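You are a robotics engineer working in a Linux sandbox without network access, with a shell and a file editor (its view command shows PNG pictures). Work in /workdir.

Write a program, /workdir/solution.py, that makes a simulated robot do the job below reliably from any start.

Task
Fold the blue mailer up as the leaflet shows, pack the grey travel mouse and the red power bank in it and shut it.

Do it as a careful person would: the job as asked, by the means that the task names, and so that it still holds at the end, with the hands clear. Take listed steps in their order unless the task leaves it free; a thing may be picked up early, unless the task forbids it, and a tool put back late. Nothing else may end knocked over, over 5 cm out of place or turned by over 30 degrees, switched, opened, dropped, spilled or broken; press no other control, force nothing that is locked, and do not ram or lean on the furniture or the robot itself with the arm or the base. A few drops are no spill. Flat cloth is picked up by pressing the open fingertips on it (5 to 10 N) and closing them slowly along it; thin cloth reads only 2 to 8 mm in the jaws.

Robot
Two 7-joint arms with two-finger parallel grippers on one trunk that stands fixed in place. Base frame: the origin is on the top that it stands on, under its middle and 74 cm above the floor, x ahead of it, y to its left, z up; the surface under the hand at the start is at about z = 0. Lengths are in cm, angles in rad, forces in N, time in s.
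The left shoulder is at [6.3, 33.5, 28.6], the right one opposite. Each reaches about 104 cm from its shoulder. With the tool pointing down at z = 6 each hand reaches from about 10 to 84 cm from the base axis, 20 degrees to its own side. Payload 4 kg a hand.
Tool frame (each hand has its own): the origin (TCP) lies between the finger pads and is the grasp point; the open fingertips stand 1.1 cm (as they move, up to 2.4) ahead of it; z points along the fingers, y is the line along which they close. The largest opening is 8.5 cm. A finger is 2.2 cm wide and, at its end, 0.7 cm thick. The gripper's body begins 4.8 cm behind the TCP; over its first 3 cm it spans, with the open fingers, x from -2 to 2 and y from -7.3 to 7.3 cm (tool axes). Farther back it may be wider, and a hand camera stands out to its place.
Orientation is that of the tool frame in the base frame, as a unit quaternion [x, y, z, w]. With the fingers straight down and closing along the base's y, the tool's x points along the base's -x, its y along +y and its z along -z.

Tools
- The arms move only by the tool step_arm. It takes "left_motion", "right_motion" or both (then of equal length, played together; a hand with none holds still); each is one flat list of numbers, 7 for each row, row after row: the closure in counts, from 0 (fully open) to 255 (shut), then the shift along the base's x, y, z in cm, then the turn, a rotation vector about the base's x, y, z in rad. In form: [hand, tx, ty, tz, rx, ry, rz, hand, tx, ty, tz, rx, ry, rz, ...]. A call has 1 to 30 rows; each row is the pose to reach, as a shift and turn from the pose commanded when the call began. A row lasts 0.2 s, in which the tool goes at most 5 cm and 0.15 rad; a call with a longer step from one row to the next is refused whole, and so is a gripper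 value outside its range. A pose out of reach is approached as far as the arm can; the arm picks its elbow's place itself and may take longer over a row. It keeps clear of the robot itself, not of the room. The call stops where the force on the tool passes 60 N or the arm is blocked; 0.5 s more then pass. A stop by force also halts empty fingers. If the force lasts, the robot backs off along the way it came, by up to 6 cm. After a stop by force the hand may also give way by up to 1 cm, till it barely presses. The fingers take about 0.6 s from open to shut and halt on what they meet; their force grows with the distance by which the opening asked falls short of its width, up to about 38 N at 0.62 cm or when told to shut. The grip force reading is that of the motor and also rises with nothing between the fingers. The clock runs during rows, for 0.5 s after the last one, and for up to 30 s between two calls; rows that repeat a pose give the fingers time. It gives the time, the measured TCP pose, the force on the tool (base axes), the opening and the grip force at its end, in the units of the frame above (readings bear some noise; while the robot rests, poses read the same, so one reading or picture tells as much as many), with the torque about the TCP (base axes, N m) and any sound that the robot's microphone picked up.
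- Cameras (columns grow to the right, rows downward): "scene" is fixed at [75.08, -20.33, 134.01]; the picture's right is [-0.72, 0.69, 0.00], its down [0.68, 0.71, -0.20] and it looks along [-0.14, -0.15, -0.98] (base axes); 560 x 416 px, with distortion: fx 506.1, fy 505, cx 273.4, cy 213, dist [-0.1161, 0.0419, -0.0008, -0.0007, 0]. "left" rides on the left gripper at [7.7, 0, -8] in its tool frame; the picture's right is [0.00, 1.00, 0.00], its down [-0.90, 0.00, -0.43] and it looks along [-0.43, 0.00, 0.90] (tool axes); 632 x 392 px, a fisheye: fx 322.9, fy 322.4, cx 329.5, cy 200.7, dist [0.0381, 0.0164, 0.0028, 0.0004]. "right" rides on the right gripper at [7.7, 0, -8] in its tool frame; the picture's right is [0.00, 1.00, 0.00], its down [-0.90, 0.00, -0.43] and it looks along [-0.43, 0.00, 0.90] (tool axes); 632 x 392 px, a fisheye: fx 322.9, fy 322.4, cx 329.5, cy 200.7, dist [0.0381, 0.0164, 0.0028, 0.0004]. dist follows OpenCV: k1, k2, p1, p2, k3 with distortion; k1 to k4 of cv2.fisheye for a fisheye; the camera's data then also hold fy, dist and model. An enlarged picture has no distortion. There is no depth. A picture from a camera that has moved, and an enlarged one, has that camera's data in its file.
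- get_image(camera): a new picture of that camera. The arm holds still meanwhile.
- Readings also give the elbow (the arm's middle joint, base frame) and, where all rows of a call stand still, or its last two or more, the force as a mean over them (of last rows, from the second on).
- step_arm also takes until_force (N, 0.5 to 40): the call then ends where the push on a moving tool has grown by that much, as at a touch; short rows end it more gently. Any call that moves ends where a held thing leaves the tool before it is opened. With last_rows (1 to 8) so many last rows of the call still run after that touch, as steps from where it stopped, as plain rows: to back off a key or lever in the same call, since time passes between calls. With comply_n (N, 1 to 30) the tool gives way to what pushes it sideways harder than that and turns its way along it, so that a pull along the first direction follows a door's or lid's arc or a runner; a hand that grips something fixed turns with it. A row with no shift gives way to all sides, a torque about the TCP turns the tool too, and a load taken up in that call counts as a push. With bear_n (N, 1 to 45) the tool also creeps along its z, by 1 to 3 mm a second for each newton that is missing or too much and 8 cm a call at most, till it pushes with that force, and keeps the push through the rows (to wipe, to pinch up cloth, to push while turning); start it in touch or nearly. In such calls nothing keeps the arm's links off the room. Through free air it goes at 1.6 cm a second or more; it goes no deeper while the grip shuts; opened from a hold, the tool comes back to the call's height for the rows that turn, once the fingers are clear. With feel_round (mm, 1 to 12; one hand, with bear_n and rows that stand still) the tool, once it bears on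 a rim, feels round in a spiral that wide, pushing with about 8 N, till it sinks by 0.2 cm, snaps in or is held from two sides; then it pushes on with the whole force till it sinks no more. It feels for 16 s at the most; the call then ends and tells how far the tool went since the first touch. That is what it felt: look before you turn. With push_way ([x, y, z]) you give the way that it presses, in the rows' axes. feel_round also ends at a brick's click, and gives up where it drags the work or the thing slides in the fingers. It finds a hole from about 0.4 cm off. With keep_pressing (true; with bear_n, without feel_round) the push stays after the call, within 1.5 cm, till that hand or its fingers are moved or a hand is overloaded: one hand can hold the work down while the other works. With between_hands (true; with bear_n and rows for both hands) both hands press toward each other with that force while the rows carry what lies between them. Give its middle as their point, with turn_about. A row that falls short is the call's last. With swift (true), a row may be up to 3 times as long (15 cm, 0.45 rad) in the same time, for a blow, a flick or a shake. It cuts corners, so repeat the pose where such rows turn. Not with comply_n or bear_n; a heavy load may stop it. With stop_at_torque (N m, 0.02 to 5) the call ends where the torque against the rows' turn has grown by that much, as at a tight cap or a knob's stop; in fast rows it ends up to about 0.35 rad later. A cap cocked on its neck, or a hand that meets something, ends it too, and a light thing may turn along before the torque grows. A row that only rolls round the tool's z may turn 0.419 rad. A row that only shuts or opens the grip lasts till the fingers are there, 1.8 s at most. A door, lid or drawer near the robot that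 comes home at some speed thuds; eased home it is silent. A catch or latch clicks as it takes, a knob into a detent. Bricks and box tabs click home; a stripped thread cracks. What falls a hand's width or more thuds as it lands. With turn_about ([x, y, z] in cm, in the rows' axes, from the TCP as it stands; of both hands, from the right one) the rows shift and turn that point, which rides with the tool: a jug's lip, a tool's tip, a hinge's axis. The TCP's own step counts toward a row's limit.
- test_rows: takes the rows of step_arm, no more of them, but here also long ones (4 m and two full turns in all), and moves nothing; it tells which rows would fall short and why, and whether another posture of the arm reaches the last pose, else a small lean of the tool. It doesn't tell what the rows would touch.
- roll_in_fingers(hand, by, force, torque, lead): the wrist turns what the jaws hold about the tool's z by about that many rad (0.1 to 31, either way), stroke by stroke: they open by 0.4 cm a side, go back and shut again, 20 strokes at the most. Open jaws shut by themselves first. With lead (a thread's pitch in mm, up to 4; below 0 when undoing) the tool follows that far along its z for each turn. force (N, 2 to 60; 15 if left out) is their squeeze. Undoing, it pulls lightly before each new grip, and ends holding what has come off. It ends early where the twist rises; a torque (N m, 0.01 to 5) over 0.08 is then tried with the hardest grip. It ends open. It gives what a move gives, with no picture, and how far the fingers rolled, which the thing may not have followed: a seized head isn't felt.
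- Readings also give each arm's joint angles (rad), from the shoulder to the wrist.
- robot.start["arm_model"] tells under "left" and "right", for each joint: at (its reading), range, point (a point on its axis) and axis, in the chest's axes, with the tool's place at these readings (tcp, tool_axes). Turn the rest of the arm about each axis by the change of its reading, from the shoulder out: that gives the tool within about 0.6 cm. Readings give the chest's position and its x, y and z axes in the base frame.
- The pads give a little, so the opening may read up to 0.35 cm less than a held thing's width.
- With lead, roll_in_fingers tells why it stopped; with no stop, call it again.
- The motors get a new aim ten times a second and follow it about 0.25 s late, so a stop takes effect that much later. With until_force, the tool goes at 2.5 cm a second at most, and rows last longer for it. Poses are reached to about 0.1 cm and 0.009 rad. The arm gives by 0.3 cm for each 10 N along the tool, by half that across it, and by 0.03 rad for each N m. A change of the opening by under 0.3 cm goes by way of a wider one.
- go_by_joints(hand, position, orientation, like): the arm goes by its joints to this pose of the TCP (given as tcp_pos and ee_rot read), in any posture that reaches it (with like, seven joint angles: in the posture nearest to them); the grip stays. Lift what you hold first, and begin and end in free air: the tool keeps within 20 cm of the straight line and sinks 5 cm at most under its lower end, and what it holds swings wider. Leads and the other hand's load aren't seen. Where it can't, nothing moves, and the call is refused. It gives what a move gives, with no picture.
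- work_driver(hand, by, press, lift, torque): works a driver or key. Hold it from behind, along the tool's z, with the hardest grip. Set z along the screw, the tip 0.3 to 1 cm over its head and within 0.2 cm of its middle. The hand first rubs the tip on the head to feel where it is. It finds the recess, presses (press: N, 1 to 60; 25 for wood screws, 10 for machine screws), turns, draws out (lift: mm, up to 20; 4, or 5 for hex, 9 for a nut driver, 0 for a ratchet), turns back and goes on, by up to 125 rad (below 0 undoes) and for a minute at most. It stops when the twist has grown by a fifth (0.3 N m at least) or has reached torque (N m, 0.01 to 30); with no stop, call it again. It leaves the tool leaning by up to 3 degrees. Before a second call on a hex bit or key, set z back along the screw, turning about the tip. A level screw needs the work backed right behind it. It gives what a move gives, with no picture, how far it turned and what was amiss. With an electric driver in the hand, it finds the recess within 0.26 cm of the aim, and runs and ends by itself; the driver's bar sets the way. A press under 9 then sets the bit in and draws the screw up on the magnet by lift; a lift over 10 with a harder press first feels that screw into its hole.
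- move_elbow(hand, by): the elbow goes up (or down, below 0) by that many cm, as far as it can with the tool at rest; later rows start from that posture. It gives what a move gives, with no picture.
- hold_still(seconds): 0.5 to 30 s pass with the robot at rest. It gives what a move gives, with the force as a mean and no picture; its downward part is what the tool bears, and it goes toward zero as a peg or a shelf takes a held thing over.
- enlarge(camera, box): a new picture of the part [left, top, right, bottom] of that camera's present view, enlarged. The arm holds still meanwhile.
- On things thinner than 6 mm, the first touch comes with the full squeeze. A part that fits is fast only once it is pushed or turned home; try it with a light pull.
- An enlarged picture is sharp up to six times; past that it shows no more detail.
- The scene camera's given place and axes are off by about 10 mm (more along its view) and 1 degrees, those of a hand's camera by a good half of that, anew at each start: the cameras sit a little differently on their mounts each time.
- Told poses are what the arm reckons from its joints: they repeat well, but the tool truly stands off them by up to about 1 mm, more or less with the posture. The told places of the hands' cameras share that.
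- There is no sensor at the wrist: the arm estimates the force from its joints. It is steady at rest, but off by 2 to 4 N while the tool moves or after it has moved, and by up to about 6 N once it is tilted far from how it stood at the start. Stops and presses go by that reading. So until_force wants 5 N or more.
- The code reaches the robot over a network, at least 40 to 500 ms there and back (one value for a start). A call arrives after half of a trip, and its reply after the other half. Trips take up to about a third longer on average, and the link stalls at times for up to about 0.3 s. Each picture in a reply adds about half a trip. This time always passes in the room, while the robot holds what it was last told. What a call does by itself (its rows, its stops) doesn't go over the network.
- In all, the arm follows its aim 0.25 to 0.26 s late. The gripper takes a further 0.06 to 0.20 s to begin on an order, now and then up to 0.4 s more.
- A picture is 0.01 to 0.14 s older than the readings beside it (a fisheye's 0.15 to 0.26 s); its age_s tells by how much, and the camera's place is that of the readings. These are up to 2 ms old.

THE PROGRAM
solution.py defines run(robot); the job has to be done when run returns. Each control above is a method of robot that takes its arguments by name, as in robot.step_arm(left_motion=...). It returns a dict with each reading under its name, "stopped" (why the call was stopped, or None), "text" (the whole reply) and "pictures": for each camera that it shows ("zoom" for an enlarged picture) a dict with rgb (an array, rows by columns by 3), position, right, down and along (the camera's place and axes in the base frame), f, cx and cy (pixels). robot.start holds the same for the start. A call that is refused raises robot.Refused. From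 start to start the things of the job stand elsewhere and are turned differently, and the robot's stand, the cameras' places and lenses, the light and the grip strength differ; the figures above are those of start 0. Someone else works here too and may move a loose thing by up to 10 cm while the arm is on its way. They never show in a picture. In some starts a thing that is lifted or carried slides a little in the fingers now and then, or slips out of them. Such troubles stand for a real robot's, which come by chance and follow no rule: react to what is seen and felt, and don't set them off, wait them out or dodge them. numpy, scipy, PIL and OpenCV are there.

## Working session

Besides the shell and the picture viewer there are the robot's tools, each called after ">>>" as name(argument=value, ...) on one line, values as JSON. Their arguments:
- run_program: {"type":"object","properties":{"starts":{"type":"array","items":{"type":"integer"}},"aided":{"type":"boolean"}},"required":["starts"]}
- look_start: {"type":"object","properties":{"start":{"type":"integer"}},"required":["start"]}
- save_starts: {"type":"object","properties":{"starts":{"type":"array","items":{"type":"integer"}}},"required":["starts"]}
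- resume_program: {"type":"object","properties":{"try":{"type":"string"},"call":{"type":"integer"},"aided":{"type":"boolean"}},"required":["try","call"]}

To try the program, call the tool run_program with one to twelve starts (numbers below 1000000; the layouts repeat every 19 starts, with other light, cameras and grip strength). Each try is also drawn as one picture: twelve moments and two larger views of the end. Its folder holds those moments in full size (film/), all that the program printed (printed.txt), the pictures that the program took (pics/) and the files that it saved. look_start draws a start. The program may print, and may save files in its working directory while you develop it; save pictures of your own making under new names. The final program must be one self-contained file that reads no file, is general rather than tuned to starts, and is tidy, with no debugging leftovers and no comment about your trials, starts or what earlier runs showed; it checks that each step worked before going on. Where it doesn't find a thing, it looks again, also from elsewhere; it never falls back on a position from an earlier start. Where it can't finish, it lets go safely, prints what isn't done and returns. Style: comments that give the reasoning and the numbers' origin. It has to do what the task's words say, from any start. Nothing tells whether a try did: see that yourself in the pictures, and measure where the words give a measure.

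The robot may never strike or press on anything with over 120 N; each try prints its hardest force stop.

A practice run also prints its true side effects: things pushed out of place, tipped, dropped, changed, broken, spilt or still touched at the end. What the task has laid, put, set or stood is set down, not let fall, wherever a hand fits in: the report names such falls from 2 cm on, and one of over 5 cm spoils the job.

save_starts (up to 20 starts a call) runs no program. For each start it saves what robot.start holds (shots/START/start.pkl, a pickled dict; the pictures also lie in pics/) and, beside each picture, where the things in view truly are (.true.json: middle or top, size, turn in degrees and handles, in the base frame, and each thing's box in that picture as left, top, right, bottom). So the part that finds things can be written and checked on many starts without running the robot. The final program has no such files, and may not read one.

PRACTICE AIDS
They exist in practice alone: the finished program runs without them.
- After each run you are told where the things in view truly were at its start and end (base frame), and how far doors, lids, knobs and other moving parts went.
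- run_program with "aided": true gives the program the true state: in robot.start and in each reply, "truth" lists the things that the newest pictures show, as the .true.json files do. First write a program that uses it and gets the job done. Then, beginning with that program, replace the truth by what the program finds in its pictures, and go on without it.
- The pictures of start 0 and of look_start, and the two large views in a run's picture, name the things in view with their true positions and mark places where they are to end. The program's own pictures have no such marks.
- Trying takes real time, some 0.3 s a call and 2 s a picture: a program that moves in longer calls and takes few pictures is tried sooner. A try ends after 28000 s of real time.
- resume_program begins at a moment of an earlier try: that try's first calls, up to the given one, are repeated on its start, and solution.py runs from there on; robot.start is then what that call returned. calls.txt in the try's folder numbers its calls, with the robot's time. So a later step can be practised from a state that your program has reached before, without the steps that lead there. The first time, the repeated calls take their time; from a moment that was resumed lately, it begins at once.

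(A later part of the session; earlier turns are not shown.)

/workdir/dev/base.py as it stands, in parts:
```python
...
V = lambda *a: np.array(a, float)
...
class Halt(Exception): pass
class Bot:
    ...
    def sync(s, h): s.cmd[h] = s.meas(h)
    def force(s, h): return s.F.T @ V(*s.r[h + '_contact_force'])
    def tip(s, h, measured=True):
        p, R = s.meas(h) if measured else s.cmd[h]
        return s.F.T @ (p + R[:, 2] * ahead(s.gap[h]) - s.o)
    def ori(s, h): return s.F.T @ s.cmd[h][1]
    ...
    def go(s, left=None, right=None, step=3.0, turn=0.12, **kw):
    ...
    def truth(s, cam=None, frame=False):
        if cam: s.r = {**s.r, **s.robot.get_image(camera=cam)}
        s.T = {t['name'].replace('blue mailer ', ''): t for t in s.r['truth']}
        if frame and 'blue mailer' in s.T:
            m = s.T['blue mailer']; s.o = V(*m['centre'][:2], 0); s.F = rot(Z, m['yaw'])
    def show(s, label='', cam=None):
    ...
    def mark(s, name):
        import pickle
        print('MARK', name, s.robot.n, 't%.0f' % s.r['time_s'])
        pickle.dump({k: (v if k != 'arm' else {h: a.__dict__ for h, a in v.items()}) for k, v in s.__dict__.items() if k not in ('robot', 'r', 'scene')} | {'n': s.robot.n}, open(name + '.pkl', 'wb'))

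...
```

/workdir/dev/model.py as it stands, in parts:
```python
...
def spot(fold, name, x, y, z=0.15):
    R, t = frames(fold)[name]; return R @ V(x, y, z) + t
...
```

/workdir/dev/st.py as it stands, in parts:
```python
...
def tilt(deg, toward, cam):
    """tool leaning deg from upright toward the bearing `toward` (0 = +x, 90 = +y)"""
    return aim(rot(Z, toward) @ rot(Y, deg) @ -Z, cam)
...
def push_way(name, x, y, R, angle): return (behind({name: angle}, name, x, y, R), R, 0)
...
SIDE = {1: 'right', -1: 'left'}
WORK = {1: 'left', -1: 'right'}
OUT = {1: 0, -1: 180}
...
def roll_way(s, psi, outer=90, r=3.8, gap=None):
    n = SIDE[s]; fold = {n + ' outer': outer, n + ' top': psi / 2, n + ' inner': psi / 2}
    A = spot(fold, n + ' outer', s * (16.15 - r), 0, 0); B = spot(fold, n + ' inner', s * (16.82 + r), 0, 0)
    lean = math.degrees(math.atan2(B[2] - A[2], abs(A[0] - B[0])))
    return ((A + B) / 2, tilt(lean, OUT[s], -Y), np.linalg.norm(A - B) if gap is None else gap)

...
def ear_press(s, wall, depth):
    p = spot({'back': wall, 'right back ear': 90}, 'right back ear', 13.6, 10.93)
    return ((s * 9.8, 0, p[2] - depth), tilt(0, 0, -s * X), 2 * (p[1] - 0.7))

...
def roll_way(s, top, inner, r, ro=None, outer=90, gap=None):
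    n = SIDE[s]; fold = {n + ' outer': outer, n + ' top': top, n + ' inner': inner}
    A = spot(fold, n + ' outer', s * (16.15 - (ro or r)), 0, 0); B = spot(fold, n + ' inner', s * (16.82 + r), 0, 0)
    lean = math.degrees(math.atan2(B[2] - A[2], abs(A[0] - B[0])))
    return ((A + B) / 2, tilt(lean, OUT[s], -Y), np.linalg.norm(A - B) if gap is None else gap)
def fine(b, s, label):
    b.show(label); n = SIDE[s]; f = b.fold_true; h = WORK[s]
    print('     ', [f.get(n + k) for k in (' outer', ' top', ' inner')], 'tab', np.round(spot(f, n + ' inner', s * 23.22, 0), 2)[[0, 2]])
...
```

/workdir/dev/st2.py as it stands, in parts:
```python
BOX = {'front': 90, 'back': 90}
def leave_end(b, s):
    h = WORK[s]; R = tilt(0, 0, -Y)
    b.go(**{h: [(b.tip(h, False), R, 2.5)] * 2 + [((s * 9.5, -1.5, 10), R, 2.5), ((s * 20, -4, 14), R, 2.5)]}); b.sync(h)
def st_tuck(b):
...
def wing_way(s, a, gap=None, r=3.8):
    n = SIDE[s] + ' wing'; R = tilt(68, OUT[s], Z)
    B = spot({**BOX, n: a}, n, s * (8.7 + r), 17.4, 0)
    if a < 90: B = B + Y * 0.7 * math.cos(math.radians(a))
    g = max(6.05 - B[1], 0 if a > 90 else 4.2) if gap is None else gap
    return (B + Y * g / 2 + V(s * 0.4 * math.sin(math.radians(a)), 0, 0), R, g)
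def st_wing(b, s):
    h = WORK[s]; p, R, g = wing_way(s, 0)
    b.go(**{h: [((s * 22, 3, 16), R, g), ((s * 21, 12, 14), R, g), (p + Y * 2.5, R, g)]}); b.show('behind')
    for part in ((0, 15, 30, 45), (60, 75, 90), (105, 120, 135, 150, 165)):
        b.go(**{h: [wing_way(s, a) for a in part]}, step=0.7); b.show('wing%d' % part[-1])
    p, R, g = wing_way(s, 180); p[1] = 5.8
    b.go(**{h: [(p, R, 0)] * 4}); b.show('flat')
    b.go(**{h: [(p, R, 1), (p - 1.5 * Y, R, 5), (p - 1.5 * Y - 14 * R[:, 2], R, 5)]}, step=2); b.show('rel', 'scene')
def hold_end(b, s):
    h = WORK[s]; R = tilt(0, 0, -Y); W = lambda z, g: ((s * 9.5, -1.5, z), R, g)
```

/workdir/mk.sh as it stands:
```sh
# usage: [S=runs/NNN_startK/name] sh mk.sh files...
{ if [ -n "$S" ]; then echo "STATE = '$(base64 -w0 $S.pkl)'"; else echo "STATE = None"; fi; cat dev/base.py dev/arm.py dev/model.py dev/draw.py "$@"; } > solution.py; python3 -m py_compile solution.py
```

```bash
cd /workdir
cat >> dev/st2.py <<'EOF'
    b.go(**{h: [((s * 20, -4, 16), R, 3), W(10, 3), W(3, 3), W(3, 0), W(3, 0), W(2.6, 0)]}); b.show('hold')
def st_roll(b, s):
    h = WORK[s]; name = SIDE[s] + ' outer'
    b.go(**{h: [push_way(name, s * 16, 0, tilt(70, OUT[s], -Y), a) for a in (40, 55, 70, 86)]}, step=1)
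    p, R, g = roll_way(s, 15, 5, 1.2, 3)
    b.go(**{h: [(p + V(s * 1.2, 0, 0), R, g)]}, step=1); b.show('open')
    for part in (((15, 5, 1.2, 3), (35, 5, 1.2, 3), (55, 5, 1.4, 3)), ((70, 8, 2.2, 3), (75, 20, 3.3), (75, 40, 3.9), (75, 60, 4)), ((72, 80, 3.7), (68, 100, 3.3), (66, 112, 3.1))):
        ok = b.go(**{h: [roll_way(s, *a) for a in part]}, step=0.5); fine(b, s, 'roll%d' % sum(part[-1][:2]))
        if not ok or b.force(h)[2] > 25: raise Halt()
    R = tilt(0, 0, -Y); W = lambda z, g: ((s * 9.5, 0, z), R, g)
    b.go(**{h: [W(3.3, 0)] * 4}); fine(b, s, 'shut')
    b.go(**{h: [W(1.1, 0)]}, step=0.3); fine(b, s, 'drag')
    if 'click' not in b.r['text']: raise Halt()
    b.go(**{h: [W(1.6, 0), W(1.6, 2.5), W(1.6, 2.5), W(8, 2.5)]})
    b.go(**{h: [W(8, 0), W(8, 0), W(7, 0)]})
    b.go(**{h: [W(5.8, 0)]}, step=0.3); fine(b, s, 'home')
    b.go(**{h: [W(8, 0), W(8, 2.5), W(8, 2.5)]})
EOF
cat > dev/e.py <<'EOF'
def main(b):
    b.show('resumed')
    R = tilt(70, 0, -Y); p, Rv, g = ear_press(1, 92, -12)
    b.go(left=[(p, Rv, g)]); b.sync('left'); b.go(left=[((24, 0, 19), tilt(45, 0, -Y), 0), ((27, 0, 10), R, 0), ((25, 0, 3), R, 0), ((20, 0, 2.5), R, 0)]); b.show('round', 'scene')
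    st_roll(b, 1)
    leave_end(b, 1); b.go(right=[(b.tip('right', False) - 0.4 * Z, b.ori('right'), 0)]); b.show('left', 'scene'); b.mark('boxed')
    st_tuck(b); st_wing(b, 1)
    leave_end(b, -1); b.truth('scene', frame=True); hold_end(b, 1); st_wing(b, -1); b.mark('wings')
EOF
S=runs/039_start17/rolled1 sh mk.sh dev/st.py dev/st2.py dev/e.py
```

```text
(no output)
```

>>> resume_program(try="039_start17", call=119, aided=true)

```text
start 17: the program ran to its end; ended at 287 s after 10 calls; force stops 0; side effects: lost box right side is still touched; lost box right inner is still touched; lost box left side is still touched; lost box left inner is still touched; picture: runs/043_start17/film.png
truly, at the start (base frame, cm): blue mailer middle [49.7, -31.3, 0.2], turned 147.0 degrees; grey travel mouse middle [61.4, -70.6, 1.1], turned 25.0 degrees; blue mailer inside top [49.4, -31.7, 0.3], turned 147.0 degrees; red power bank middle [27.0, -33.6, 0.9], turned 0.0 degrees; leaflet middle [36.2, -74.2, 13.3], turned 137.0 degrees; blue mailer right front ear middle [44.3, -17.3, 0.2], turned to -0.0 degrees (shut 90.0, open 0.0); blue mailer left lid wing middle [49.2, -52.5, 0.2], turned to 0.0 degrees (shut 90.0, open 0.0); blue mailer front wall middle [54.6, -23.8, 0.2], turned to 0.0 degrees (shut 90.0, open 0.0); blue mailer tuck flap middle [35.3, -53.6, 0.2], turned to -0.0 degrees (shut 90.0, open 0.0); blue mailer lid middle [39.9, -46.4, 0.2], turned to -0.0 degrees (shut 90.0, open 0.0); blue mailer left back ear middle [55.0, -45.4, 0.2], turned to 0.0 degrees (shut 90.0, open 0.0); blue mailer right outer wall middle [38.7, -24.3, 0.2], turned to -0.0 degrees (shut 90.0, open 0.0); blue mailer right wall top middle [35.8,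 -22.4, 0.2], turned to 0.0 degrees (shut 90.0, open 0.0); blue mailer right inner wall middle [32.9, -20.6, 0.2], turned to 0.0 degrees (shut 90.0, open 0.0); blue mailer back wall middle [44.8, -39.0, 0.2], turned to -0.0 degrees (shut 90.0, open 0.0); blue mailer left front ear middle [64.7, -30.4, 0.2], turned to -0.0 degrees (shut 90.0, open 0.0)
truly, at the end (base frame, cm): blue mailer middle [46.2, -21.5, 0.2], turned 95.0 degrees; grey travel mouse middle [61.4, -70.6, 1.1], turned 25.0 degrees; blue mailer inside top [45.8, -21.6, 0.3], turned 95.0 degrees; blue mailer right wall top middle [45.4, -12.0, 6.4], turned to 92.7 degrees (shut 90.0, open 0.0); blue mailer left wall top middle [47.0, -31.0, 6.5], turned to 84.5 degrees (shut 90.0, open 0.0); blue mailer left inner wall middle [47.0, -30.7, 3.4], turned to 95.9 degrees (shut 90.0, open 0.0); blue mailer left outer wall middle [47.1, -31.4, 3.3], turned to 89.7 degrees (shut 90.0, open 0.0); blue mailer right inner wall middle [45.5, -13.3, 3.5], turned to 70.1 degrees (shut 90.0, open 0.0); blue mailer right outer wall middle [45.4, -11.7, 3.3], turned to 89.2 degrees (shut 90.0, open 0.0); blue mailer left front ear middle [50.2, -30.7, 3.1], turned to 89.5 degrees (shut 90.0, open 0.0); blue mailer left back ear middle [43.7, -31.3, 3.2], turned to 89.5 degrees (shut 90.0, open 0.0); blue mailer right front ear middle [48.6, -11.8, 3.1], turned to 89.5 degrees (shut 90.0, open 0.0); blue mailer right back ear middle [42.1, -12.4, 3.2], turned to 89.5 degrees (shut 90.0, open 0.0); blue mailer right lid wing middle [39.1, -11.1, 12.3], turned to 0.0 degrees (shut 90.0, open 0.0); blue mailer left lid wing middle [41.0, -33.1, 12.3], turned to 0.0 degrees (shut 90.0, open 0.0); blue mailer front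 wall middle [52.0, -21.0, 3.3], turned to 91.1 degrees (shut 90.0, open 0.0)
truly, parts that move: blue mailer right front ear turns from 90 (shut) to 0 (open) degrees: -0 at the start, -0 to 90.1 on the way, 89.5 at the end; blue mailer left lid wing turns from 90 (shut) to 0 (open) degrees: 0 at the start, 0 to 0 on the way, 0 at the end; blue mailer front wall turns from 90 (shut) to 0 (open) degrees: 0 at the start, 0 to 91.2 on the way, 91.1 at the end; blue mailer tuck flap turns from 90 (shut) to 0 (open) degrees: -0 at the start, -0 to 0.4 on the way, 0.4 at the end; blue mailer lid turns from 90 (shut) to 0 (open) degrees: -0 at the start, -1.4 to -0 on the way, -1.4 at the end; blue mailer left back ear turns from 90 (shut) to 0 (open) degrees: 0 at the start, 0 to 89.8 on the way, 89.5 at the end; blue mailer right outer wall turns from 90 (shut) to 0 (open) degrees: -0 at the start, -0 to 90.4 on the way, 89.2 at the end; blue mailer right wall top turns from 90 (shut) to 0 (open) degrees: 0 at the start, 0 to 99.1 on the way, 92.7 at the end
resumed: liw=96 lwt=85 |M -0.2,0.2,0.2 y+0 t0
round: bw=90 |M 0.0,0.2,0.2 y+0 t0 |L 20.0,0.0,2.4 F0,-5,1 g0.0 s28 q117,-96,46,100 |R -9.5,0.1,3.0 F-1,-0,1 g1.0 s7 q112,-14,34,16
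open: rbe=89 rfe=89 riw=-13 row=87 |M 0.0,0.2,0.3 y+0 t1 |L 11.0,0.0,5.9 F0,-3,2 g4.9 s37 q110,-102,52,104
roll60: riw=19 row=90 rwt=25 |M -0.3,0.1,0.2 y+0 t0 |L 9.3,0.0,5.7 F7,-4,4 g4.6 s31 q114,-114,39,100 |R -9.8,0.1,2.9 F-5,0,-0 g1.0 s7 q112,-14,33,15
      [90.4, 25.2, 18.8] tab [ 5.03 11.64]
roll135: riw=29 rwt=99 |M 0.0,0.2,0.2 y+0 t0 |L 8.1,0.1,3.3 F-0,-4,3 g4.1 s50 q90,-121,-41,89 |R -9.4,0.1,3.0 F-1,1,1 g1.0 s7 q112,-14,34,16
      [90.3, 99.1, 29.1] tab [4.14 2.37]
roll178: riw=68 rwt=94 |M 0.3,0.2,0.3 y+0 t0 |L 9.4,0.1,3.5 F-4,-3,-0 g1.9 s50 q86,-124,-49,91 |R -9.2,0.1,3.1 F3,2,2 g1.0 s7 q112,-14,34,16
      [89.1, 94.3, 68.0] tab [7.23 0.35]
shut:  |M 0.2,0.2,0.2 y+0 t0 |L 9.3,0.1,3.5 F-1,-3,1 g1.8 s49 q69,-128,-70,95
      [89.1, 93.7, 68.9] tab [7.26 0.35]
drag: riw=70 rwt=93 |M 0.2,0.2,0.2 y+0 t0
      [89.2, 92.7, 70.1] tab [7.28 0.35]
halted
```

```bash
cd /workdir; cat sx.py; python3 sx.py 043_start17 R open roll60 roll135 roll178
```

```text
# python3 sx.py RUN labels -> pics/s.png : enlarged x-z views (left half if no R arg)
import sys,glob,cv2,numpy as np
d=sorted(glob.glob('runs/%03d_*'%int(sys.argv[1])))[0]; fs=sorted(glob.glob(d+'/snap_*.png'))
x0={'L':60,'R':220,'Y':600}[sys.argv[2]]
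sel=[f for f in fs if any(f.endswith('_'+a+'.png') or (a.isdigit() and 'snap_%03d'%int(a) in f) for a in sys.argv[3:])][-6:]
t=[cv2.resize(cv2.imread(f)[60:290,x0:x0+250],None,fx=1.6,fy=1.6) for f in sel]
while len(t)%3: t.append(t[0]*0+255)
cv2.imwrite('pics/s.png',np.vstack([np.hstack(t[i:i+3]) for i in range(0,len(t),3)])); print([f.split('/')[-1] for f in sel])Traceback (most recent call last):
  File "/workdir/sx.py", line 3, in <module>
    d=sorted(glob.glob('runs/%03d_*'%int(sys.argv[1])))[0]; fs=sorted(glob.glob(d+'/snap_*.png'))
                                     ~~~^^^^^^^^^^^^^
ValueError: invalid literal for int() with base 10: '043_start17'
```

View /workdir/pics/s.png

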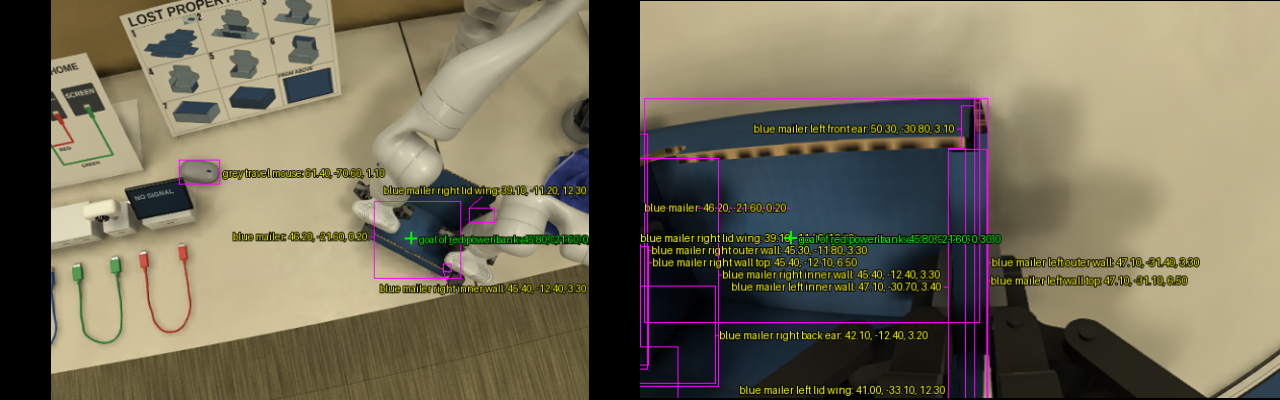

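```bash
cd /workdir; python3 sx.py 43 R round open roll60 roll135 roll178 drag
```

```text
['snap_065_round.png', 'snap_066_open.png', 'snap_067_roll60.png', 'snap_068_roll135.png', 'snap_069_roll178.png', 'snap_071_drag.png']
```

View /workdir/pics/s.png

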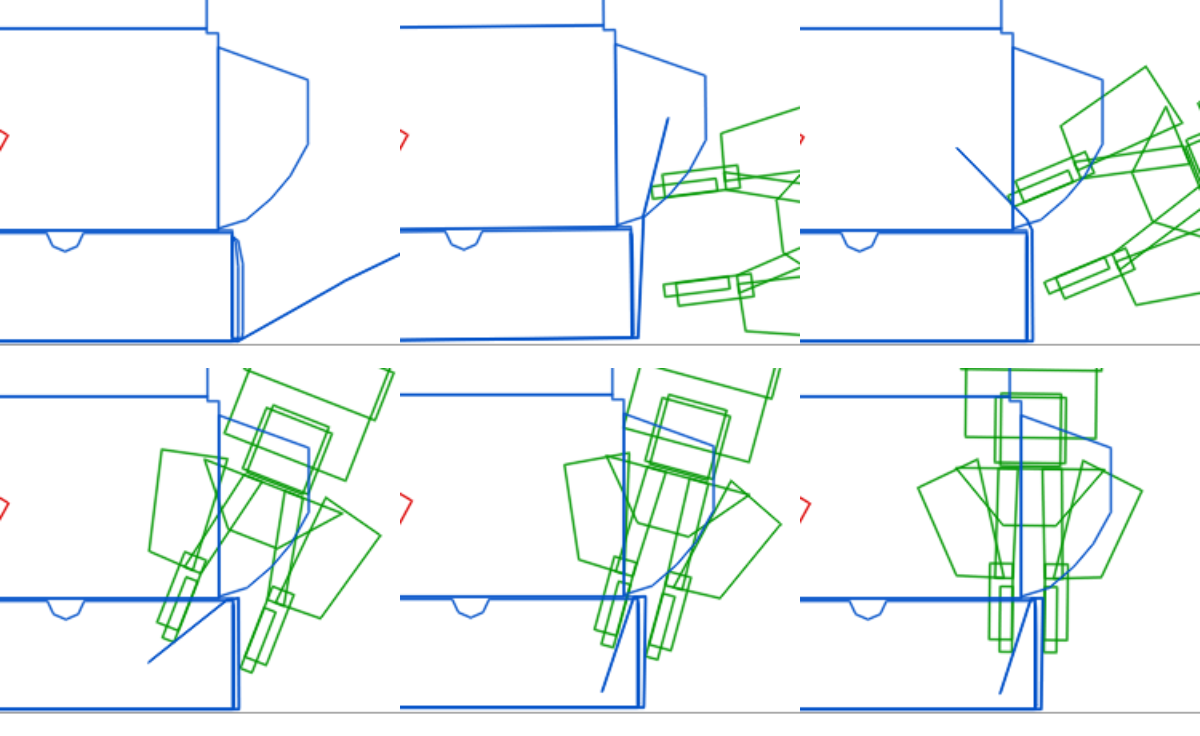

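```bash
cd /workdir
cat >> dev/st2.py <<'EOF'
def roll_at(s, top, inner, r, lam):
    n = SIDE[s]; B = spot({n + ' outer': 90, n + ' top': top, n + ' inner': inner}, n + ' inner', s * (16.82 + r), 0, 0)
    a = math.radians(lam); g = max(1.2, (10.05 - s * B[0]) / math.cos(a))
    return (B + g / 2 * V(s * math.cos(a), 0, -math.sin(a)), tilt(lam, OUT[s], -Y), g)
def st_roll(b, s):
    h = WORK[s]; name = SIDE[s] + ' outer'
    for a in (55, 70, 78, 86):
        b.go(**{h: [push_way(name, s * 16, 0, tilt(70, OUT[s], -Y), a)]}, step=1); fine(b, s, 'raise%d' % a)
    for part in (((5, 0, .5, 75), (30, 0, .6, 65)), ((60, 0, 1, 55), (85, 5, 2.5, 40)), ((95, 20, 3.3, 20), (95, 35, 4, 5), (95, 52, 5.6, 0))):
        ok = b.go(**{h: [roll_at(s, *a) for a in part]}, step=0.5); fine(b, s, 'roll%d' % sum(part[-1][:2]))
        if not ok or b.force(h)[2] > 25: raise Halt()
    R = tilt(0, 0, -Y); W = lambda z, g: ((s * (10.05 - max(g, 1) / 2), 0, z), R, g)
    b.go(**{h: [W(1.3, g) for g in (3.5, 3, 2.5, 2, 1.5, 1, 0, 0, 0)]}); fine(b, s, 'shut')
    if 'click' not in b.r['text']:
        b.go(**{h: [W(-0.9, 0)]}, step=0.3); fine(b, s, 'drag')
    if 'click' not in b.r['text']: raise Halt()
    b.go(**{h: [W(1.0, 0), W(1.0, 2.5), W(1.0, 2.5), W(8, 2.5)]})
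    b.go(**{h: [W(8, 0), W(8, 0), W(7, 0)]})
    b.go(**{h: [W(5.8, 0)]}, step=0.3); fine(b, s, 'home')
    b.go(**{h: [W(8, 0), W(8, 2.5), W(8, 2.5)]})
EOF
S=runs/039_start17/rolled1 sh mk.sh dev/st.py dev/st2.py dev/e.py
```

```text
(no output)
```

>>> resume_program(try="039_start17", call=119, aided=true)

```text
start 17: the program ran to its end; ended at 294 s after 12 calls; force stops 0; side effects: lost box right side is still touched; lost box right roll is still touched; lost box right inner is still touched; lost box left side is still touched; lost box left inner is still touched; picture: runs/044_start17/film.png
truly, at the start (base frame, cm): blue mailer middle [49.7, -31.3, 0.2], turned 147.0 degrees; grey travel mouse middle [61.4, -70.6, 1.1], turned 25.0 degrees; blue mailer inside top [49.4, -31.7, 0.3], turned 147.0 degrees; red power bank middle [27.0, -33.6, 0.9], turned 0.0 degrees; leaflet middle [36.2, -74.2, 13.3], turned 137.0 degrees; blue mailer right front ear middle [44.3, -17.3, 0.2], turned to -0.0 degrees (shut 90.0, open 0.0); blue mailer left lid wing middle [49.2, -52.5, 0.2], turned to 0.0 degrees (shut 90.0, open 0.0); blue mailer front wall middle [54.6, -23.8, 0.2], turned to 0.0 degrees (shut 90.0, open 0.0); blue mailer tuck flap middle [35.3, -53.6, 0.2], turned to -0.0 degrees (shut 90.0, open 0.0); blue mailer lid middle [39.9, -46.4, 0.2], turned to -0.0 degrees (shut 90.0, open 0.0); blue mailer left back ear middle [55.0, -45.4, 0.2], turned to 0.0 degrees (shut 90.0, open 0.0); blue mailer right outer wall middle [38.7, -24.3, 0.2], turned to -0.0 degrees (shut 90.0, open 0.0); blue mailer right wall top middle [35.8, -22.4, 0.2], turned to 0.0 degrees (shut 90.0, open 0.0); blue mailer right inner wall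 middle [32.9, -20.6, 0.2], turned to 0.0 degrees (shut 90.0, open 0.0); blue mailer back wall middle [44.8, -39.0, 0.2], turned to -0.0 degrees (shut 90.0, open 0.0); blue mailer left front ear middle [64.7, -30.4, 0.2], turned to -0.0 degrees (shut 90.0, open 0.0)
truly, at the end (base frame, cm): blue mailer middle [46.2, -21.5, 0.2], turned 95.0 degrees; grey travel mouse middle [61.4, -70.6, 1.1], turned 25.0 degrees; blue mailer inside top [45.8, -21.5, 0.3], turned 95.0 degrees; blue mailer left wall top middle [47.0, -31.0, 6.5], turned to 84.5 degrees (shut 90.0, open 0.0); blue mailer right inner wall middle [45.5, -13.8, 3.7], turned to 53.4 degrees (shut 90.0, open 0.0); blue mailer right outer wall middle [45.3, -11.6, 3.3], turned to 88.9 degrees (shut 90.0, open 0.0); blue mailer left inner wall middle [47.0, -30.7, 3.4], turned to 96.0 degrees (shut 90.0, open 0.0); blue mailer left outer wall middle [47.0, -31.3, 3.3], turned to 89.7 degrees (shut 90.0, open 0.0); blue mailer right wall top middle [45.3, -11.9, 6.4], turned to 98.3 degrees (shut 90.0, open 0.0); blue mailer right front ear middle [48.5, -11.7, 3.1], turned to 89.5 degrees (shut 90.0, open 0.0); blue mailer right back ear middle [42.0, -12.3, 3.2], turned to 89.9 degrees (shut 90.0, open 0.0); blue mailer left front ear middle [50.2, -30.7, 3.1], turned to 89.5 degrees (shut 90.0, open 0.0); blue mailer left back ear middle [43.7, -31.3, 3.2], turned to 89.5 degrees (shut 90.0, open 0.0); blue mailer left lid wing middle [41.0, -33.0, 12.3], turned to 0.0 degrees (shut 90.0, open 0.0); blue mailer front wall middle [52.0, -21.0, 3.3], turned to 91.1 degrees (shut 90.0, open 0.0); blue mailer right lid wing middle [39.0, -11.0, 12.3], turned to 0.0 degrees (shut 90.0, open 0.0)
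truly, parts that move: blue mailer right front ear turns from 90 (shut) to 0 (open) degrees: -0 at the start, -0 to 90.1 on the way, 89.5 at the end; blue mailer left lid wing turns from 90 (shut) to 0 (open) degrees: 0 at the start, 0 to 0 on the way, 0 at the end; blue mailer front wall turns from 90 (shut) to 0 (open) degrees: 0 at the start, 0 to 91.2 on the way, 91.1 at the end; blue mailer tuck flap turns from 90 (shut) to 0 (open) degrees: -0 at the start, -0 to 0.4 on the way, 0.4 at the end; blue mailer lid turns from 90 (shut) to 0 (open) degrees: -0 at the start, -1.4 to -0 on the way, -1.4 at the end; blue mailer left back ear turns from 90 (shut) to 0 (open) degrees: 0 at the start, 0 to 89.8 on the way, 89.5 at the end; blue mailer right outer wall turns from 90 (shut) to 0 (open) degrees: -0 at the start, -0 to 90.4 on the way, 88.9 at the end; blue mailer right wall top turns from 90 (shut) to 0 (open) degrees: 0 at the start, -14.9 to 99 on the way, 98.3 at the end
resumed: liw=96 lwt=85 |M -0.2,0.2,0.2 y+0 t0
round: bw=90 |M 0.0,0.2,0.2 y+0 t0 |L 20.0,0.1,2.5 F1,-5,0 g0.0 s28 q117,-96,46,100 |R -9.5,0.1,2.9 F-1,-0,1 g1.0 s7 q112,-14,34,16
raise55: rbe=88 rfe=89 riw=-37 row=74 rwt=-15 |M -0.3,0.1,0.2 y+0 t0 |L 14.1,-0.0,5.0 F5,-4,3 g0.0 s31 q116,-105,43,100 |R -9.8,0.0,3.0 F-4,1,1 g1.0 s7 q112,-14,34,15
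      [73.5, -14.9, -36.6] tab [17.92  9.17]
raise70: riw=-14 row=68 rwt=2 |M 0.0,0.2,0.2 y+0 t0 |L 12.5,0.0,5.7 F2,-5,1 g0.0 s32 q115,-107,42,99 |R -9.5,0.1,2.9 F0,0,2 g1.0 s7 q112,-14,34,16
      [68.2, 1.7, -13.5] tab [15.96 11.97]
raise78: row=76 |M 0.0,0.2,0.2 y+0 t0 |L 11.7,0.0,6.0 F1,-3,1 g0.0 s32 q115,-108,41,99
      [75.5, 1.6, -13.5] tab [14.42 12.64]
raise86: row=84 |M 0.0,0.2,0.2 y+0 t0 |L 10.8,0.0,6.2 F3,-6,-1 g0.0 s32 q114,-109,41,99
      [83.9, 1.6, -13.5] tab [12.54 13.18]
roll30: rbe=90 riw=-6 row=90 rwt=9 |M -0.2,0.2,0.2 y+0 t0 |L 9.8,-0.0,7.0 F5,-4,-1 g1.7 s31 q114,-111,35,95 |R -9.7,0.1,2.9 F-4,0,1 g1.0 s7 q112,-14,33,15
      [90.4, 8.9, -5.6] tab [ 9.27 13.51]
roll90: riw=15 rwt=19 |M -0.3,0.2,0.2 y+0 t0 |L 8.4,0.0,5.6 F4,-4,4 g4.8 s51 q104,-103,-16,78
      [90.4, 19.4, 15.4] tab [ 5.88 12.32]
roll147: rwt=92 |M -0.3,0.1,0.2 y+0 t0 |L 8.2,-0.1,2.3 F8,-3,9 g4.7 s52 q65,-125,-72,95
      [90.4, 92.4, 14.7] tab [3.02 4.5 ]
shut: riw=24 row=88 rwt=99 |M 0.2,0.2,0.2 y+0 t0 |L 9.1,0.0,2.0 F-8,-2,9 g4.2 s52 q69,-125,-70,94 |R -9.3,0.1,3.0 F2,0,1 g1.0 s7 q112,-14,34,16
      [88.3, 99.0, 23.6] tab [3.87 3.09]
drag: riw=53 |M 0.2,0.2,0.2 y+0 t0 |L 9.1,-0.0,1.7 F6,5,41 g4.2 s51 q69,-124,-70,93
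      [88.9, 98.3, 52.9] tab [6.11 0.83]
halted
```

```bash
cd /workdir; python3 sx.py 44 R raise55 roll30 roll90 roll147 shut drag; python3 - <<'EOF'
import cv2,numpy as np
a=cv2.imread('runs/044_start17/film.png')[600:1000,640:1280]; s=cv2.imread('pics/s.png')
a=cv2.copyMakeBorder(a,0,0,0,s.shape[1]-a.shape[1],0); cv2.imwrite('pics/s.png',np.vstack([s,a]))
EOF
```

```text
['snap_066_raise55.png', 'snap_070_roll30.png', 'snap_071_roll90.png', 'snap_072_roll147.png', 'snap_073_shut.png', 'snap_074_drag.png']
```

View /workdir/pics/s.png

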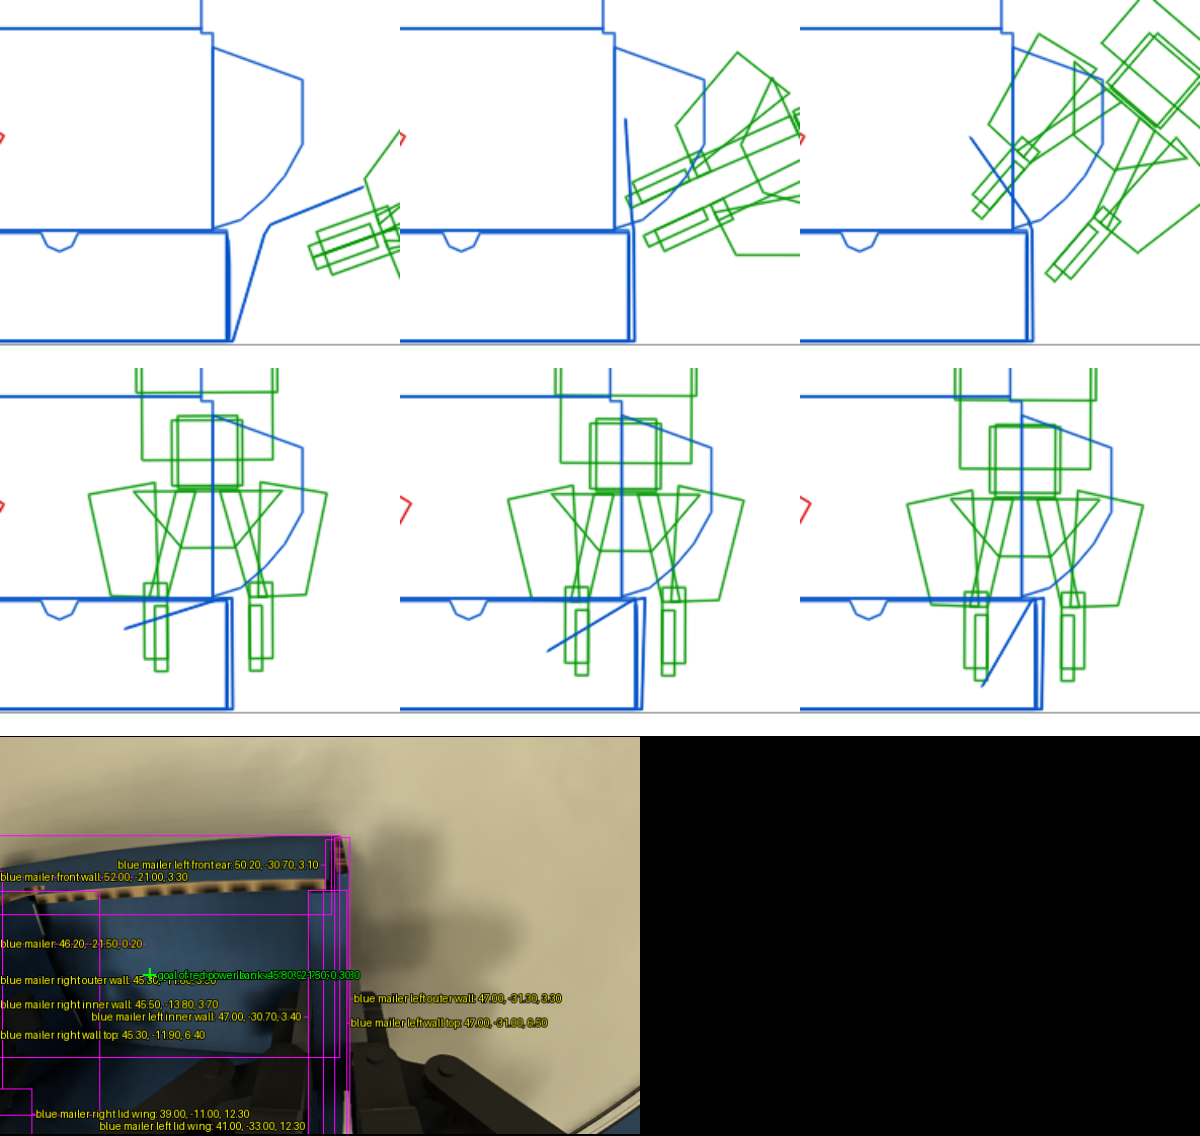

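```bash
cd /workdir
python3 - <<'EOF'
s=open('dev/st2.py').read()
s=s.replace("""    for a in (55, 70, 78, 86):
        b.go(**{h: [push_way(name, s * 16, 0, tilt(70, OUT[s], -Y), a)]}, step=1); fine(b, s, 'raise%d' % a)
""","""    b.go(**{h: [push_way(name, s * x, 0, tilt(70, OUT[s], -Y), a) for a, x in ((25, 20.5), (45, 20.5), (65, 20.5), (78, 19), (86, 18))]}, step=1); fine(b, s, 'raise')
""").replace("((5, 0, .5, 75), (30, 0, .6, 65)), ((60, 0, 1, 55), (85, 5, 2.5, 40))","((5, 0, 1.8, 72), (30, 0, 1.8, 65)), ((60, 0, 2, 55), (85, 5, 2.8, 40))")
open('dev/st2.py','w').write(s)
s=open('dev/e.py').read().replace("((25, 0, 3), R, 0), ((20, 0, 2.5), R, 0)","((26, 0, 3.5), R, 0), ((21, 0, 3.5), R, 0)")
open('dev/e.py','w').write(s)
EOF
S=runs/039_start17/rolled1 sh mk.sh dev/st.py dev/st2.py dev/e.py
```

```text
(no output)
```

>>> resume_program(try="039_start17", call=119, aided=true)

```text
start 17: the program ran to its end; ended at 368 s after 40 calls; force stops 0; side effects: lost box right dust is still touched; lost box right side is still touched; lost box right inner is still touched; picture: runs/045_start17/film.png
truly, at the start (base frame, cm): blue mailer middle [49.7, -31.3, 0.2], turned 147.0 degrees; grey travel mouse middle [61.4, -70.6, 1.1], turned 25.0 degrees; blue mailer inside top [49.4, -31.7, 0.3], turned 147.0 degrees; red power bank middle [27.0, -33.6, 0.9], turned 0.0 degrees; leaflet middle [36.2, -74.2, 13.3], turned 137.0 degrees; blue mailer right front ear middle [44.3, -17.3, 0.2], turned to -0.0 degrees (shut 90.0, open 0.0); blue mailer left lid wing middle [49.2, -52.5, 0.2], turned to 0.0 degrees (shut 90.0, open 0.0); blue mailer front wall middle [54.6, -23.8, 0.2], turned to 0.0 degrees (shut 90.0, open 0.0);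 blue mailer tuck flap middle [35.3, -53.6, 0.2], turned to -0.0 degrees (shut 90.0, open 0.0); blue mailer lid middle [39.9, -46.4, 0.2], turned to -0.0 degrees (shut 90.0, open 0.0); blue mailer left back ear middle [55.0, -45.4, 0.2], turned to 0.0 degrees (shut 90.0, open 0.0); blue mailer right outer wall middle [38.7, -24.3, 0.2], turned to -0.0 degrees (shut 90.0, open 0.0); blue mailer right wall top middle [35.8, -22.4, 0.2], turned to 0.0 degrees (shut 90.0, open 0.0); blue mailer right inner wall middle [32.9, -20.6, 0.2], turned to 0.0 degrees (shut 90.0, open 0.0); blue mailer back wall middle [44.8, -39.0, 0.2], turned to -0.0 degrees (shut 90.0, open 0.0); blue mailer left front ear middle [64.7, -30.4, 0.2], turned to -0.0 degrees (shut 90.0, open 0.0)
truly, at the end (base frame, cm): blue mailer middle [46.1, -22.1, 1.9], turned 95.0 degrees; grey travel mouse middle [61.4, -70.6, 1.1], turned 25.0 degrees; blue mailer inside top [45.7, -22.1, 1.9], turned 95.0 degrees; red power bank middle [16.4, -31.9, 0.9], turned 20.0 degrees; blue mailer right front ear middle [47.5, -12.3, 5.5], turned to 89.6 degrees (shut 90.0, open 0.0); blue mailer right inner wall middle [44.3, -13.0, 4.9], turned to 94.5 degrees (shut 90.0, open 0.0); blue mailer right outer wall middle [44.3, -12.3, 4.8], turned to 90.1 degrees (shut 90.0, open 0.0); blue mailer right wall top middle [43.4, -12.7, 7.8], turned to 86.0 degrees (shut 90.0, open 0.0); blue mailer right back ear middle [40.9, -13.0, 3.9], turned to 89.6 degrees (shut 90.0, open 0.0); blue mailer right lid wing middle [40.2, -13.4, 11.4], turned to 81.3 degrees (shut 90.0, open 0.0); blue mailer front wall middle [50.8, -21.6, 6.6], turned to 90.9 degrees (shut 90.0, open 0.0); blue mailer left lid wing middle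 [40.6, -33.3, 11.9], turned to 21.5 degrees (shut 90.0, open 0.0); blue mailer back wall middle [39.3, -22.7, 3.2], turned to 84.2 degrees (shut 90.0, open 0.0); blue mailer left wall top middle [45.2, -31.6, 8.1], turned to 90.9 degrees (shut 90.0, open 0.0); blue mailer lid middle [38.7, -22.6, 11.8], turned to 29.2 degrees (shut 90.0, open 0.0); blue mailer left outer wall middle [46.1, -31.9, 5.1], turned to 89.7 degrees (shut 90.0, open 0.0)
truly, parts that move: blue mailer right front ear turns from 90 (shut) to 0 (open) degrees: -0 at the start, -0 to 90 on the way, 89.6 at the end; blue mailer left lid wing turns from 90 (shut) to 0 (open) degrees: 0 at the start, 0 to 41.9 on the way, 21.5 at the end; blue mailer front wall turns from 90 (shut) to 0 (open) degrees: 0 at the start, 0 to 91.2 on the way, 90.9 at the end; blue mailer tuck flap turns from 90 (shut) to 0 (open) degrees: -0 at the start, -1.2 to 114.2 on the way, 45.9 at the end; blue mailer lid turns from 90 (shut) to 0 (open) degrees: -0 at the start, -4.3 to 30.3 on the way, 29.2 at the end; blue mailer left back ear turns from 90 (shut) to 0 (open) degrees: 0 at the start, 0 to 91.1 on the way, 90.9 at the end; blue mailer right outer wall turns from 90 (shut) to 0 (open) degrees: -0 at the start, -0 to 90.4 on the way, 90.1 at the end; blue mailer right wall top turns from 90 (shut) to 0 (open) degrees: 0 at the start, 0 to 99.1 on the way, 86 at the end
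L 9.5,-0.1,1.2 F8,4,37 g0.9 s51 q69,-124,-70,93
      [90.2, 80.8, 99.6] tab [9.22 0.17]
home: riw=98 |M 0.0,0.2,0.2 y+0 t0 |L 9.4,-0.0,6.6 F1,-1,13 g0.0 s52 q68,-127,-74,95
      [90.4, 81.4, 97.9] tab [9.1  0.16]
left:  |M 0.0,0.1,0.2 y+0 t0 |L 20.0,-4.0,14.0 F-2,-3,0 g2.5 s51 q76,-131,-78,102
MARK boxed 135 t297
beside:  |M 0.0,0.1,0.2 y+0 t0 |L 18.9,5.9,22.5 F0,-6,0 g4.0 s-17 q135,-103,99,175
pinch: l=2 |M 0.0,0.1,0.2 y+0 t0 |L 5.0,5.9,20.5 F-1,-3,-0 g0.3 s-11 q124,-125,88,167
turned: bw=88 l=-4 rlw=-5 tf=114 |M -0.2,-0.6,0.2 y-2 t0 |L 5.1,4.1,17.1 F3,5,4 g0.3 s3 q108,-109,89,65 |R -9.7,-0.3,2.9 F-3,-6,8 g1.0 s7 q110,-15,36,16
rel: l=-2 rlw=-1 tf=58 |M 0.1,-0.0,0.2 y+0 t0 |L 18.9,2.1,20.5 F-2,-7,1 g3.0 s-11 q120,-95,96,116 |R -9.4,-0.1,2.9 F0,-2,9 g1.0 s7 q112,-14,34,16
behind:  |M 0.1,-0.0,0.2 y+0 t0 |L 12.4,11.3,11.6 F2,-4,2 g4.2 s97 q136,-33,-40,130
wing45: rlw=43 |M -0.0,-0.2,0.2 y-1 t0 |L 11.8,5.8,11.7 F1,-1,2 g4.3 s91 q127,-41,-27,136
wing90: rlw=87 |M -0.0,-0.1,0.2 y-1 t0 |L 9.3,4.1,11.7 F3,-2,1 g4.3 s89 q121,-42,-24,136
wing165: l=1 rlw=165 tf=42 |M -0.2,-0.2,0.3 y-1 t1 |L 5.2,5.5,11.6 F5,-2,0 g1.2 s92 q120,-39,-30,133 |R -9.7,-0.2,2.9 F-4,-3,8 g1.0 s7 q112,-14,34,16
flat: rlw=172 |M -0.2,-0.1,0.3 y+0 t1 |L 5.0,5.8,11.7 F5,-4,0 g0.8 s93 q120,-38,-31,132
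rel: bw=84 l=-1 rlw=78 |M 0.0,0.0,0.2 y+0 t1 |L 17.9,4.3,16.9 F-1,-5,-2 g5.0 s79 q129,-51,-13,137 |R -9.5,-0.1,2.9 F-0,1,10 g1.0 s7 q113,-14,32,16
hold: l=30 riw=94 rlw=80 rwt=86 |M -0.1,0.5,1.9 y-1 t17 |L 9.4,-1.6,3.7 F2,-4,18 g1.0 s66 q63,-116,-81,95 |R -19.9,-3.9,14.0 F-0,1,-0 g2.5 s8 q95,-10,56,24
behind: llw=4 |M -0.1,0.5,1.8 y+0 t16 |R -12.5,11.2,11.7 F-1,4,0 g4.2 s-19 q102,-26,78,152
  >> right hand out of reach, approached as far as the arm can: row 1
  elbow raised -28 -25
wing45: liw=94 llw=35 |M 0.0,0.1,1.8 y+1 t15 |L 9.6,-1.6,3.6 F5,-3,17 g1.0 s66 q63,-117,-81,94 |R -12.0,5.9,11.7 F-5,7,-1 g4.4 s-14 q95,-33,82,152
wing90: llw=37 lwt=87 rlw=82 |M 0.1,-0.0,2.0 y+2 t15 |L 9.8,-1.8,3.5 F10,-4,16 g1.0 s67 q64,-117,-81,94 |R -10.0,4.2,11.7 F-15,9,1 g4.7 s-15 q96,-35,80,150
wing165: liw=90 llw=40 lwt=90 rlw=85 |M 1.5,-0.3,2.1 y-1 t15 |L 11.1,-2.6,3.4 F32,-10,20 g1.0 s67 q65,-117,-80,97 |R -7.7,5.2,11.9 F-44,12,12 g3.4 s-16 q101,-36,76,152
flat: llw=42 |M 1.5,-0.1,2.2 y-2 t15 |R -7.5,5.6,11.9 F-46,12,12 g3.4 s-16 q102,-36,75,153
rel: llw=22 rlw=81 |M -0.4,0.3,1.9 y+0 t17 |L 9.2,-1.6,3.7 F-1,-5,16 g0.9 s66 q63,-116,-81,94 |R -17.9,4.2,16.9 F0,3,-1 g4.9 s-14 q83,-32,94,145
MARK wings 159 t368
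```

```bash
cd /workdir
cat >> dev/st2.py <<'EOF'
def hold_end(b, s):
    h = WORK[s]; R = tilt(20, -90, -Y); W = lambda up, g: (V(s * 9.5, -2.5, 3) - up * R[:, 2], R, g)
    b.go(**{h: [((s * 20, -6, 14), R, 3), W(7, 3), W(0, 3), W(0, 0), W(0, 0), W(-0.4, 0)]}); b.show('hold')
def unhold_end(b, s):
    h = WORK[s]; R = tilt(20, -90, -Y); W = lambda up, g: (V(s * 9.5, -2.5, 3) - up * R[:, 2], R, g)
    b.go(**{h: [W(0, 0), W(0, 3), W(0, 3), W(7, 3), ((s * 20, -6, 14), R, 3)]})
def st_wing(b, s):
    h = WORK[s]; p, R, g = wing_way(s, 0)
    b.go(**{h: [((s * 22, 3, 16), R, g), ((s * 21, 12, 14), R, g), (p + Y * 2.5, R, g)]})
    b.go(**{h: [wing_way(s, a) for a in range(0, 166, 15)]}, step=0.7); b.show('wing165')
    p, R, g = wing_way(s, 180); p[1] = 5.8
    b.go(**{h: [(p, R, 0)] * 4}); b.show('flat')
    b.go(**{h: [wing_way(s, a, r=4.2) for a in (165, 150, 135, 120, 110, 100, 95, 90, 85, 80)]}, step=0.5); b.show('eased')
    p, R, g = wing_way(s, 80)
    b.go(**{h: [(p - 0.5 * Y - 12 * R[:, 2], R, g + 1)]}); b.show('rel', 'scene')
def lid_grip(L, T, d, r, x=-1, more=0, lean=None):
    fold = {**BOX, 'lid': L, 'tuck': T}
    A = spot(fold, 'lid', x, 23.67 - d, 0); B = spot(fold, 'tuck', x, 23.67 + r, 0)
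    g = np.linalg.norm(A - B) + more
    if lean is None: lean = math.degrees(math.atan2(B[2] - A[2], A[1] - B[1]))
    else: g = more
    a = math.radians(lean)
    return (A + g / 2 * V(0, -math.cos(a), math.sin(a)), tilt(lean, 90, -X), g)
def st_close(b):
    R = tilt(25, 0, X); W = lambda z: ((10.4, 0, z), R, 6)
    b.go(left=[((20, -2, 14), R, 6), W(9), W(7)]); b.go(left=[W(5.6)], step=0.5); b.show('top held')
    p, R, g = lid_grip(-8, 45, 3, 3, more=8.5, lean=26)
    b.go(right=[((-20, 2, 26), R, g), (p - 10 * R[:, 2], R, g), (p, R, g)]); b.show('astride')
    b.go(right=[lid_grip(L, 45, 3, 3, more=8.5, lean=26) for L in (0, 15, 30, 42)], step=1); b.show('lid42', 'scene')
    for part in (((45, 45, 3.3, 3.3), (48, 65, 3.5, 3.3)), ((52, 90, 4, 3.3), (58, 115, 4.5, 3.2)), ((65, 111, 4.5, 2.9), (72, 106, 4.5, 2.6))):
        b.go(right=[lid_grip(*a) for a in part], step=0.5); b.show('v%d' % part[-1][0])
    b.go(right=[lid_grip(L, 0, 4.5, 0, more=7, lean=l) for L, l in ((73, -8), (80, 0), (86, 0))], step=0.5); b.show('lid86')
    b.go(right=[lid_grip(92, 0, 4.5, 0, more=7, lean=0)], step=0.3); b.show('lid92')
    p, R, g = lid_grip(90, 0, 4.5, 0, more=7, lean=0)
    b.go(right=[(p + 6 * Z, R, g)], step=1); b.show('off', 'scene')
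    b.go(right=[((-15, 0, 20), R, g)], left=[W(14)]); b.show('free', 'scene')
EOF
cat > dev/e.py <<'EOF'
def main(b):
    b.show('resumed')
    st_tuck(b); st_wing(b, 1)
    leave_end(b, -1); b.truth('scene', frame=True); hold_end(b, 1); st_wing(b, -1); unhold_end(b, 1); b.truth('scene', frame=True); b.mark('wings')
    st_close(b)
EOF
S=runs/045_start17/boxed sh mk.sh dev/st.py dev/st2.py dev/e.py
```

```text
(no output)
```

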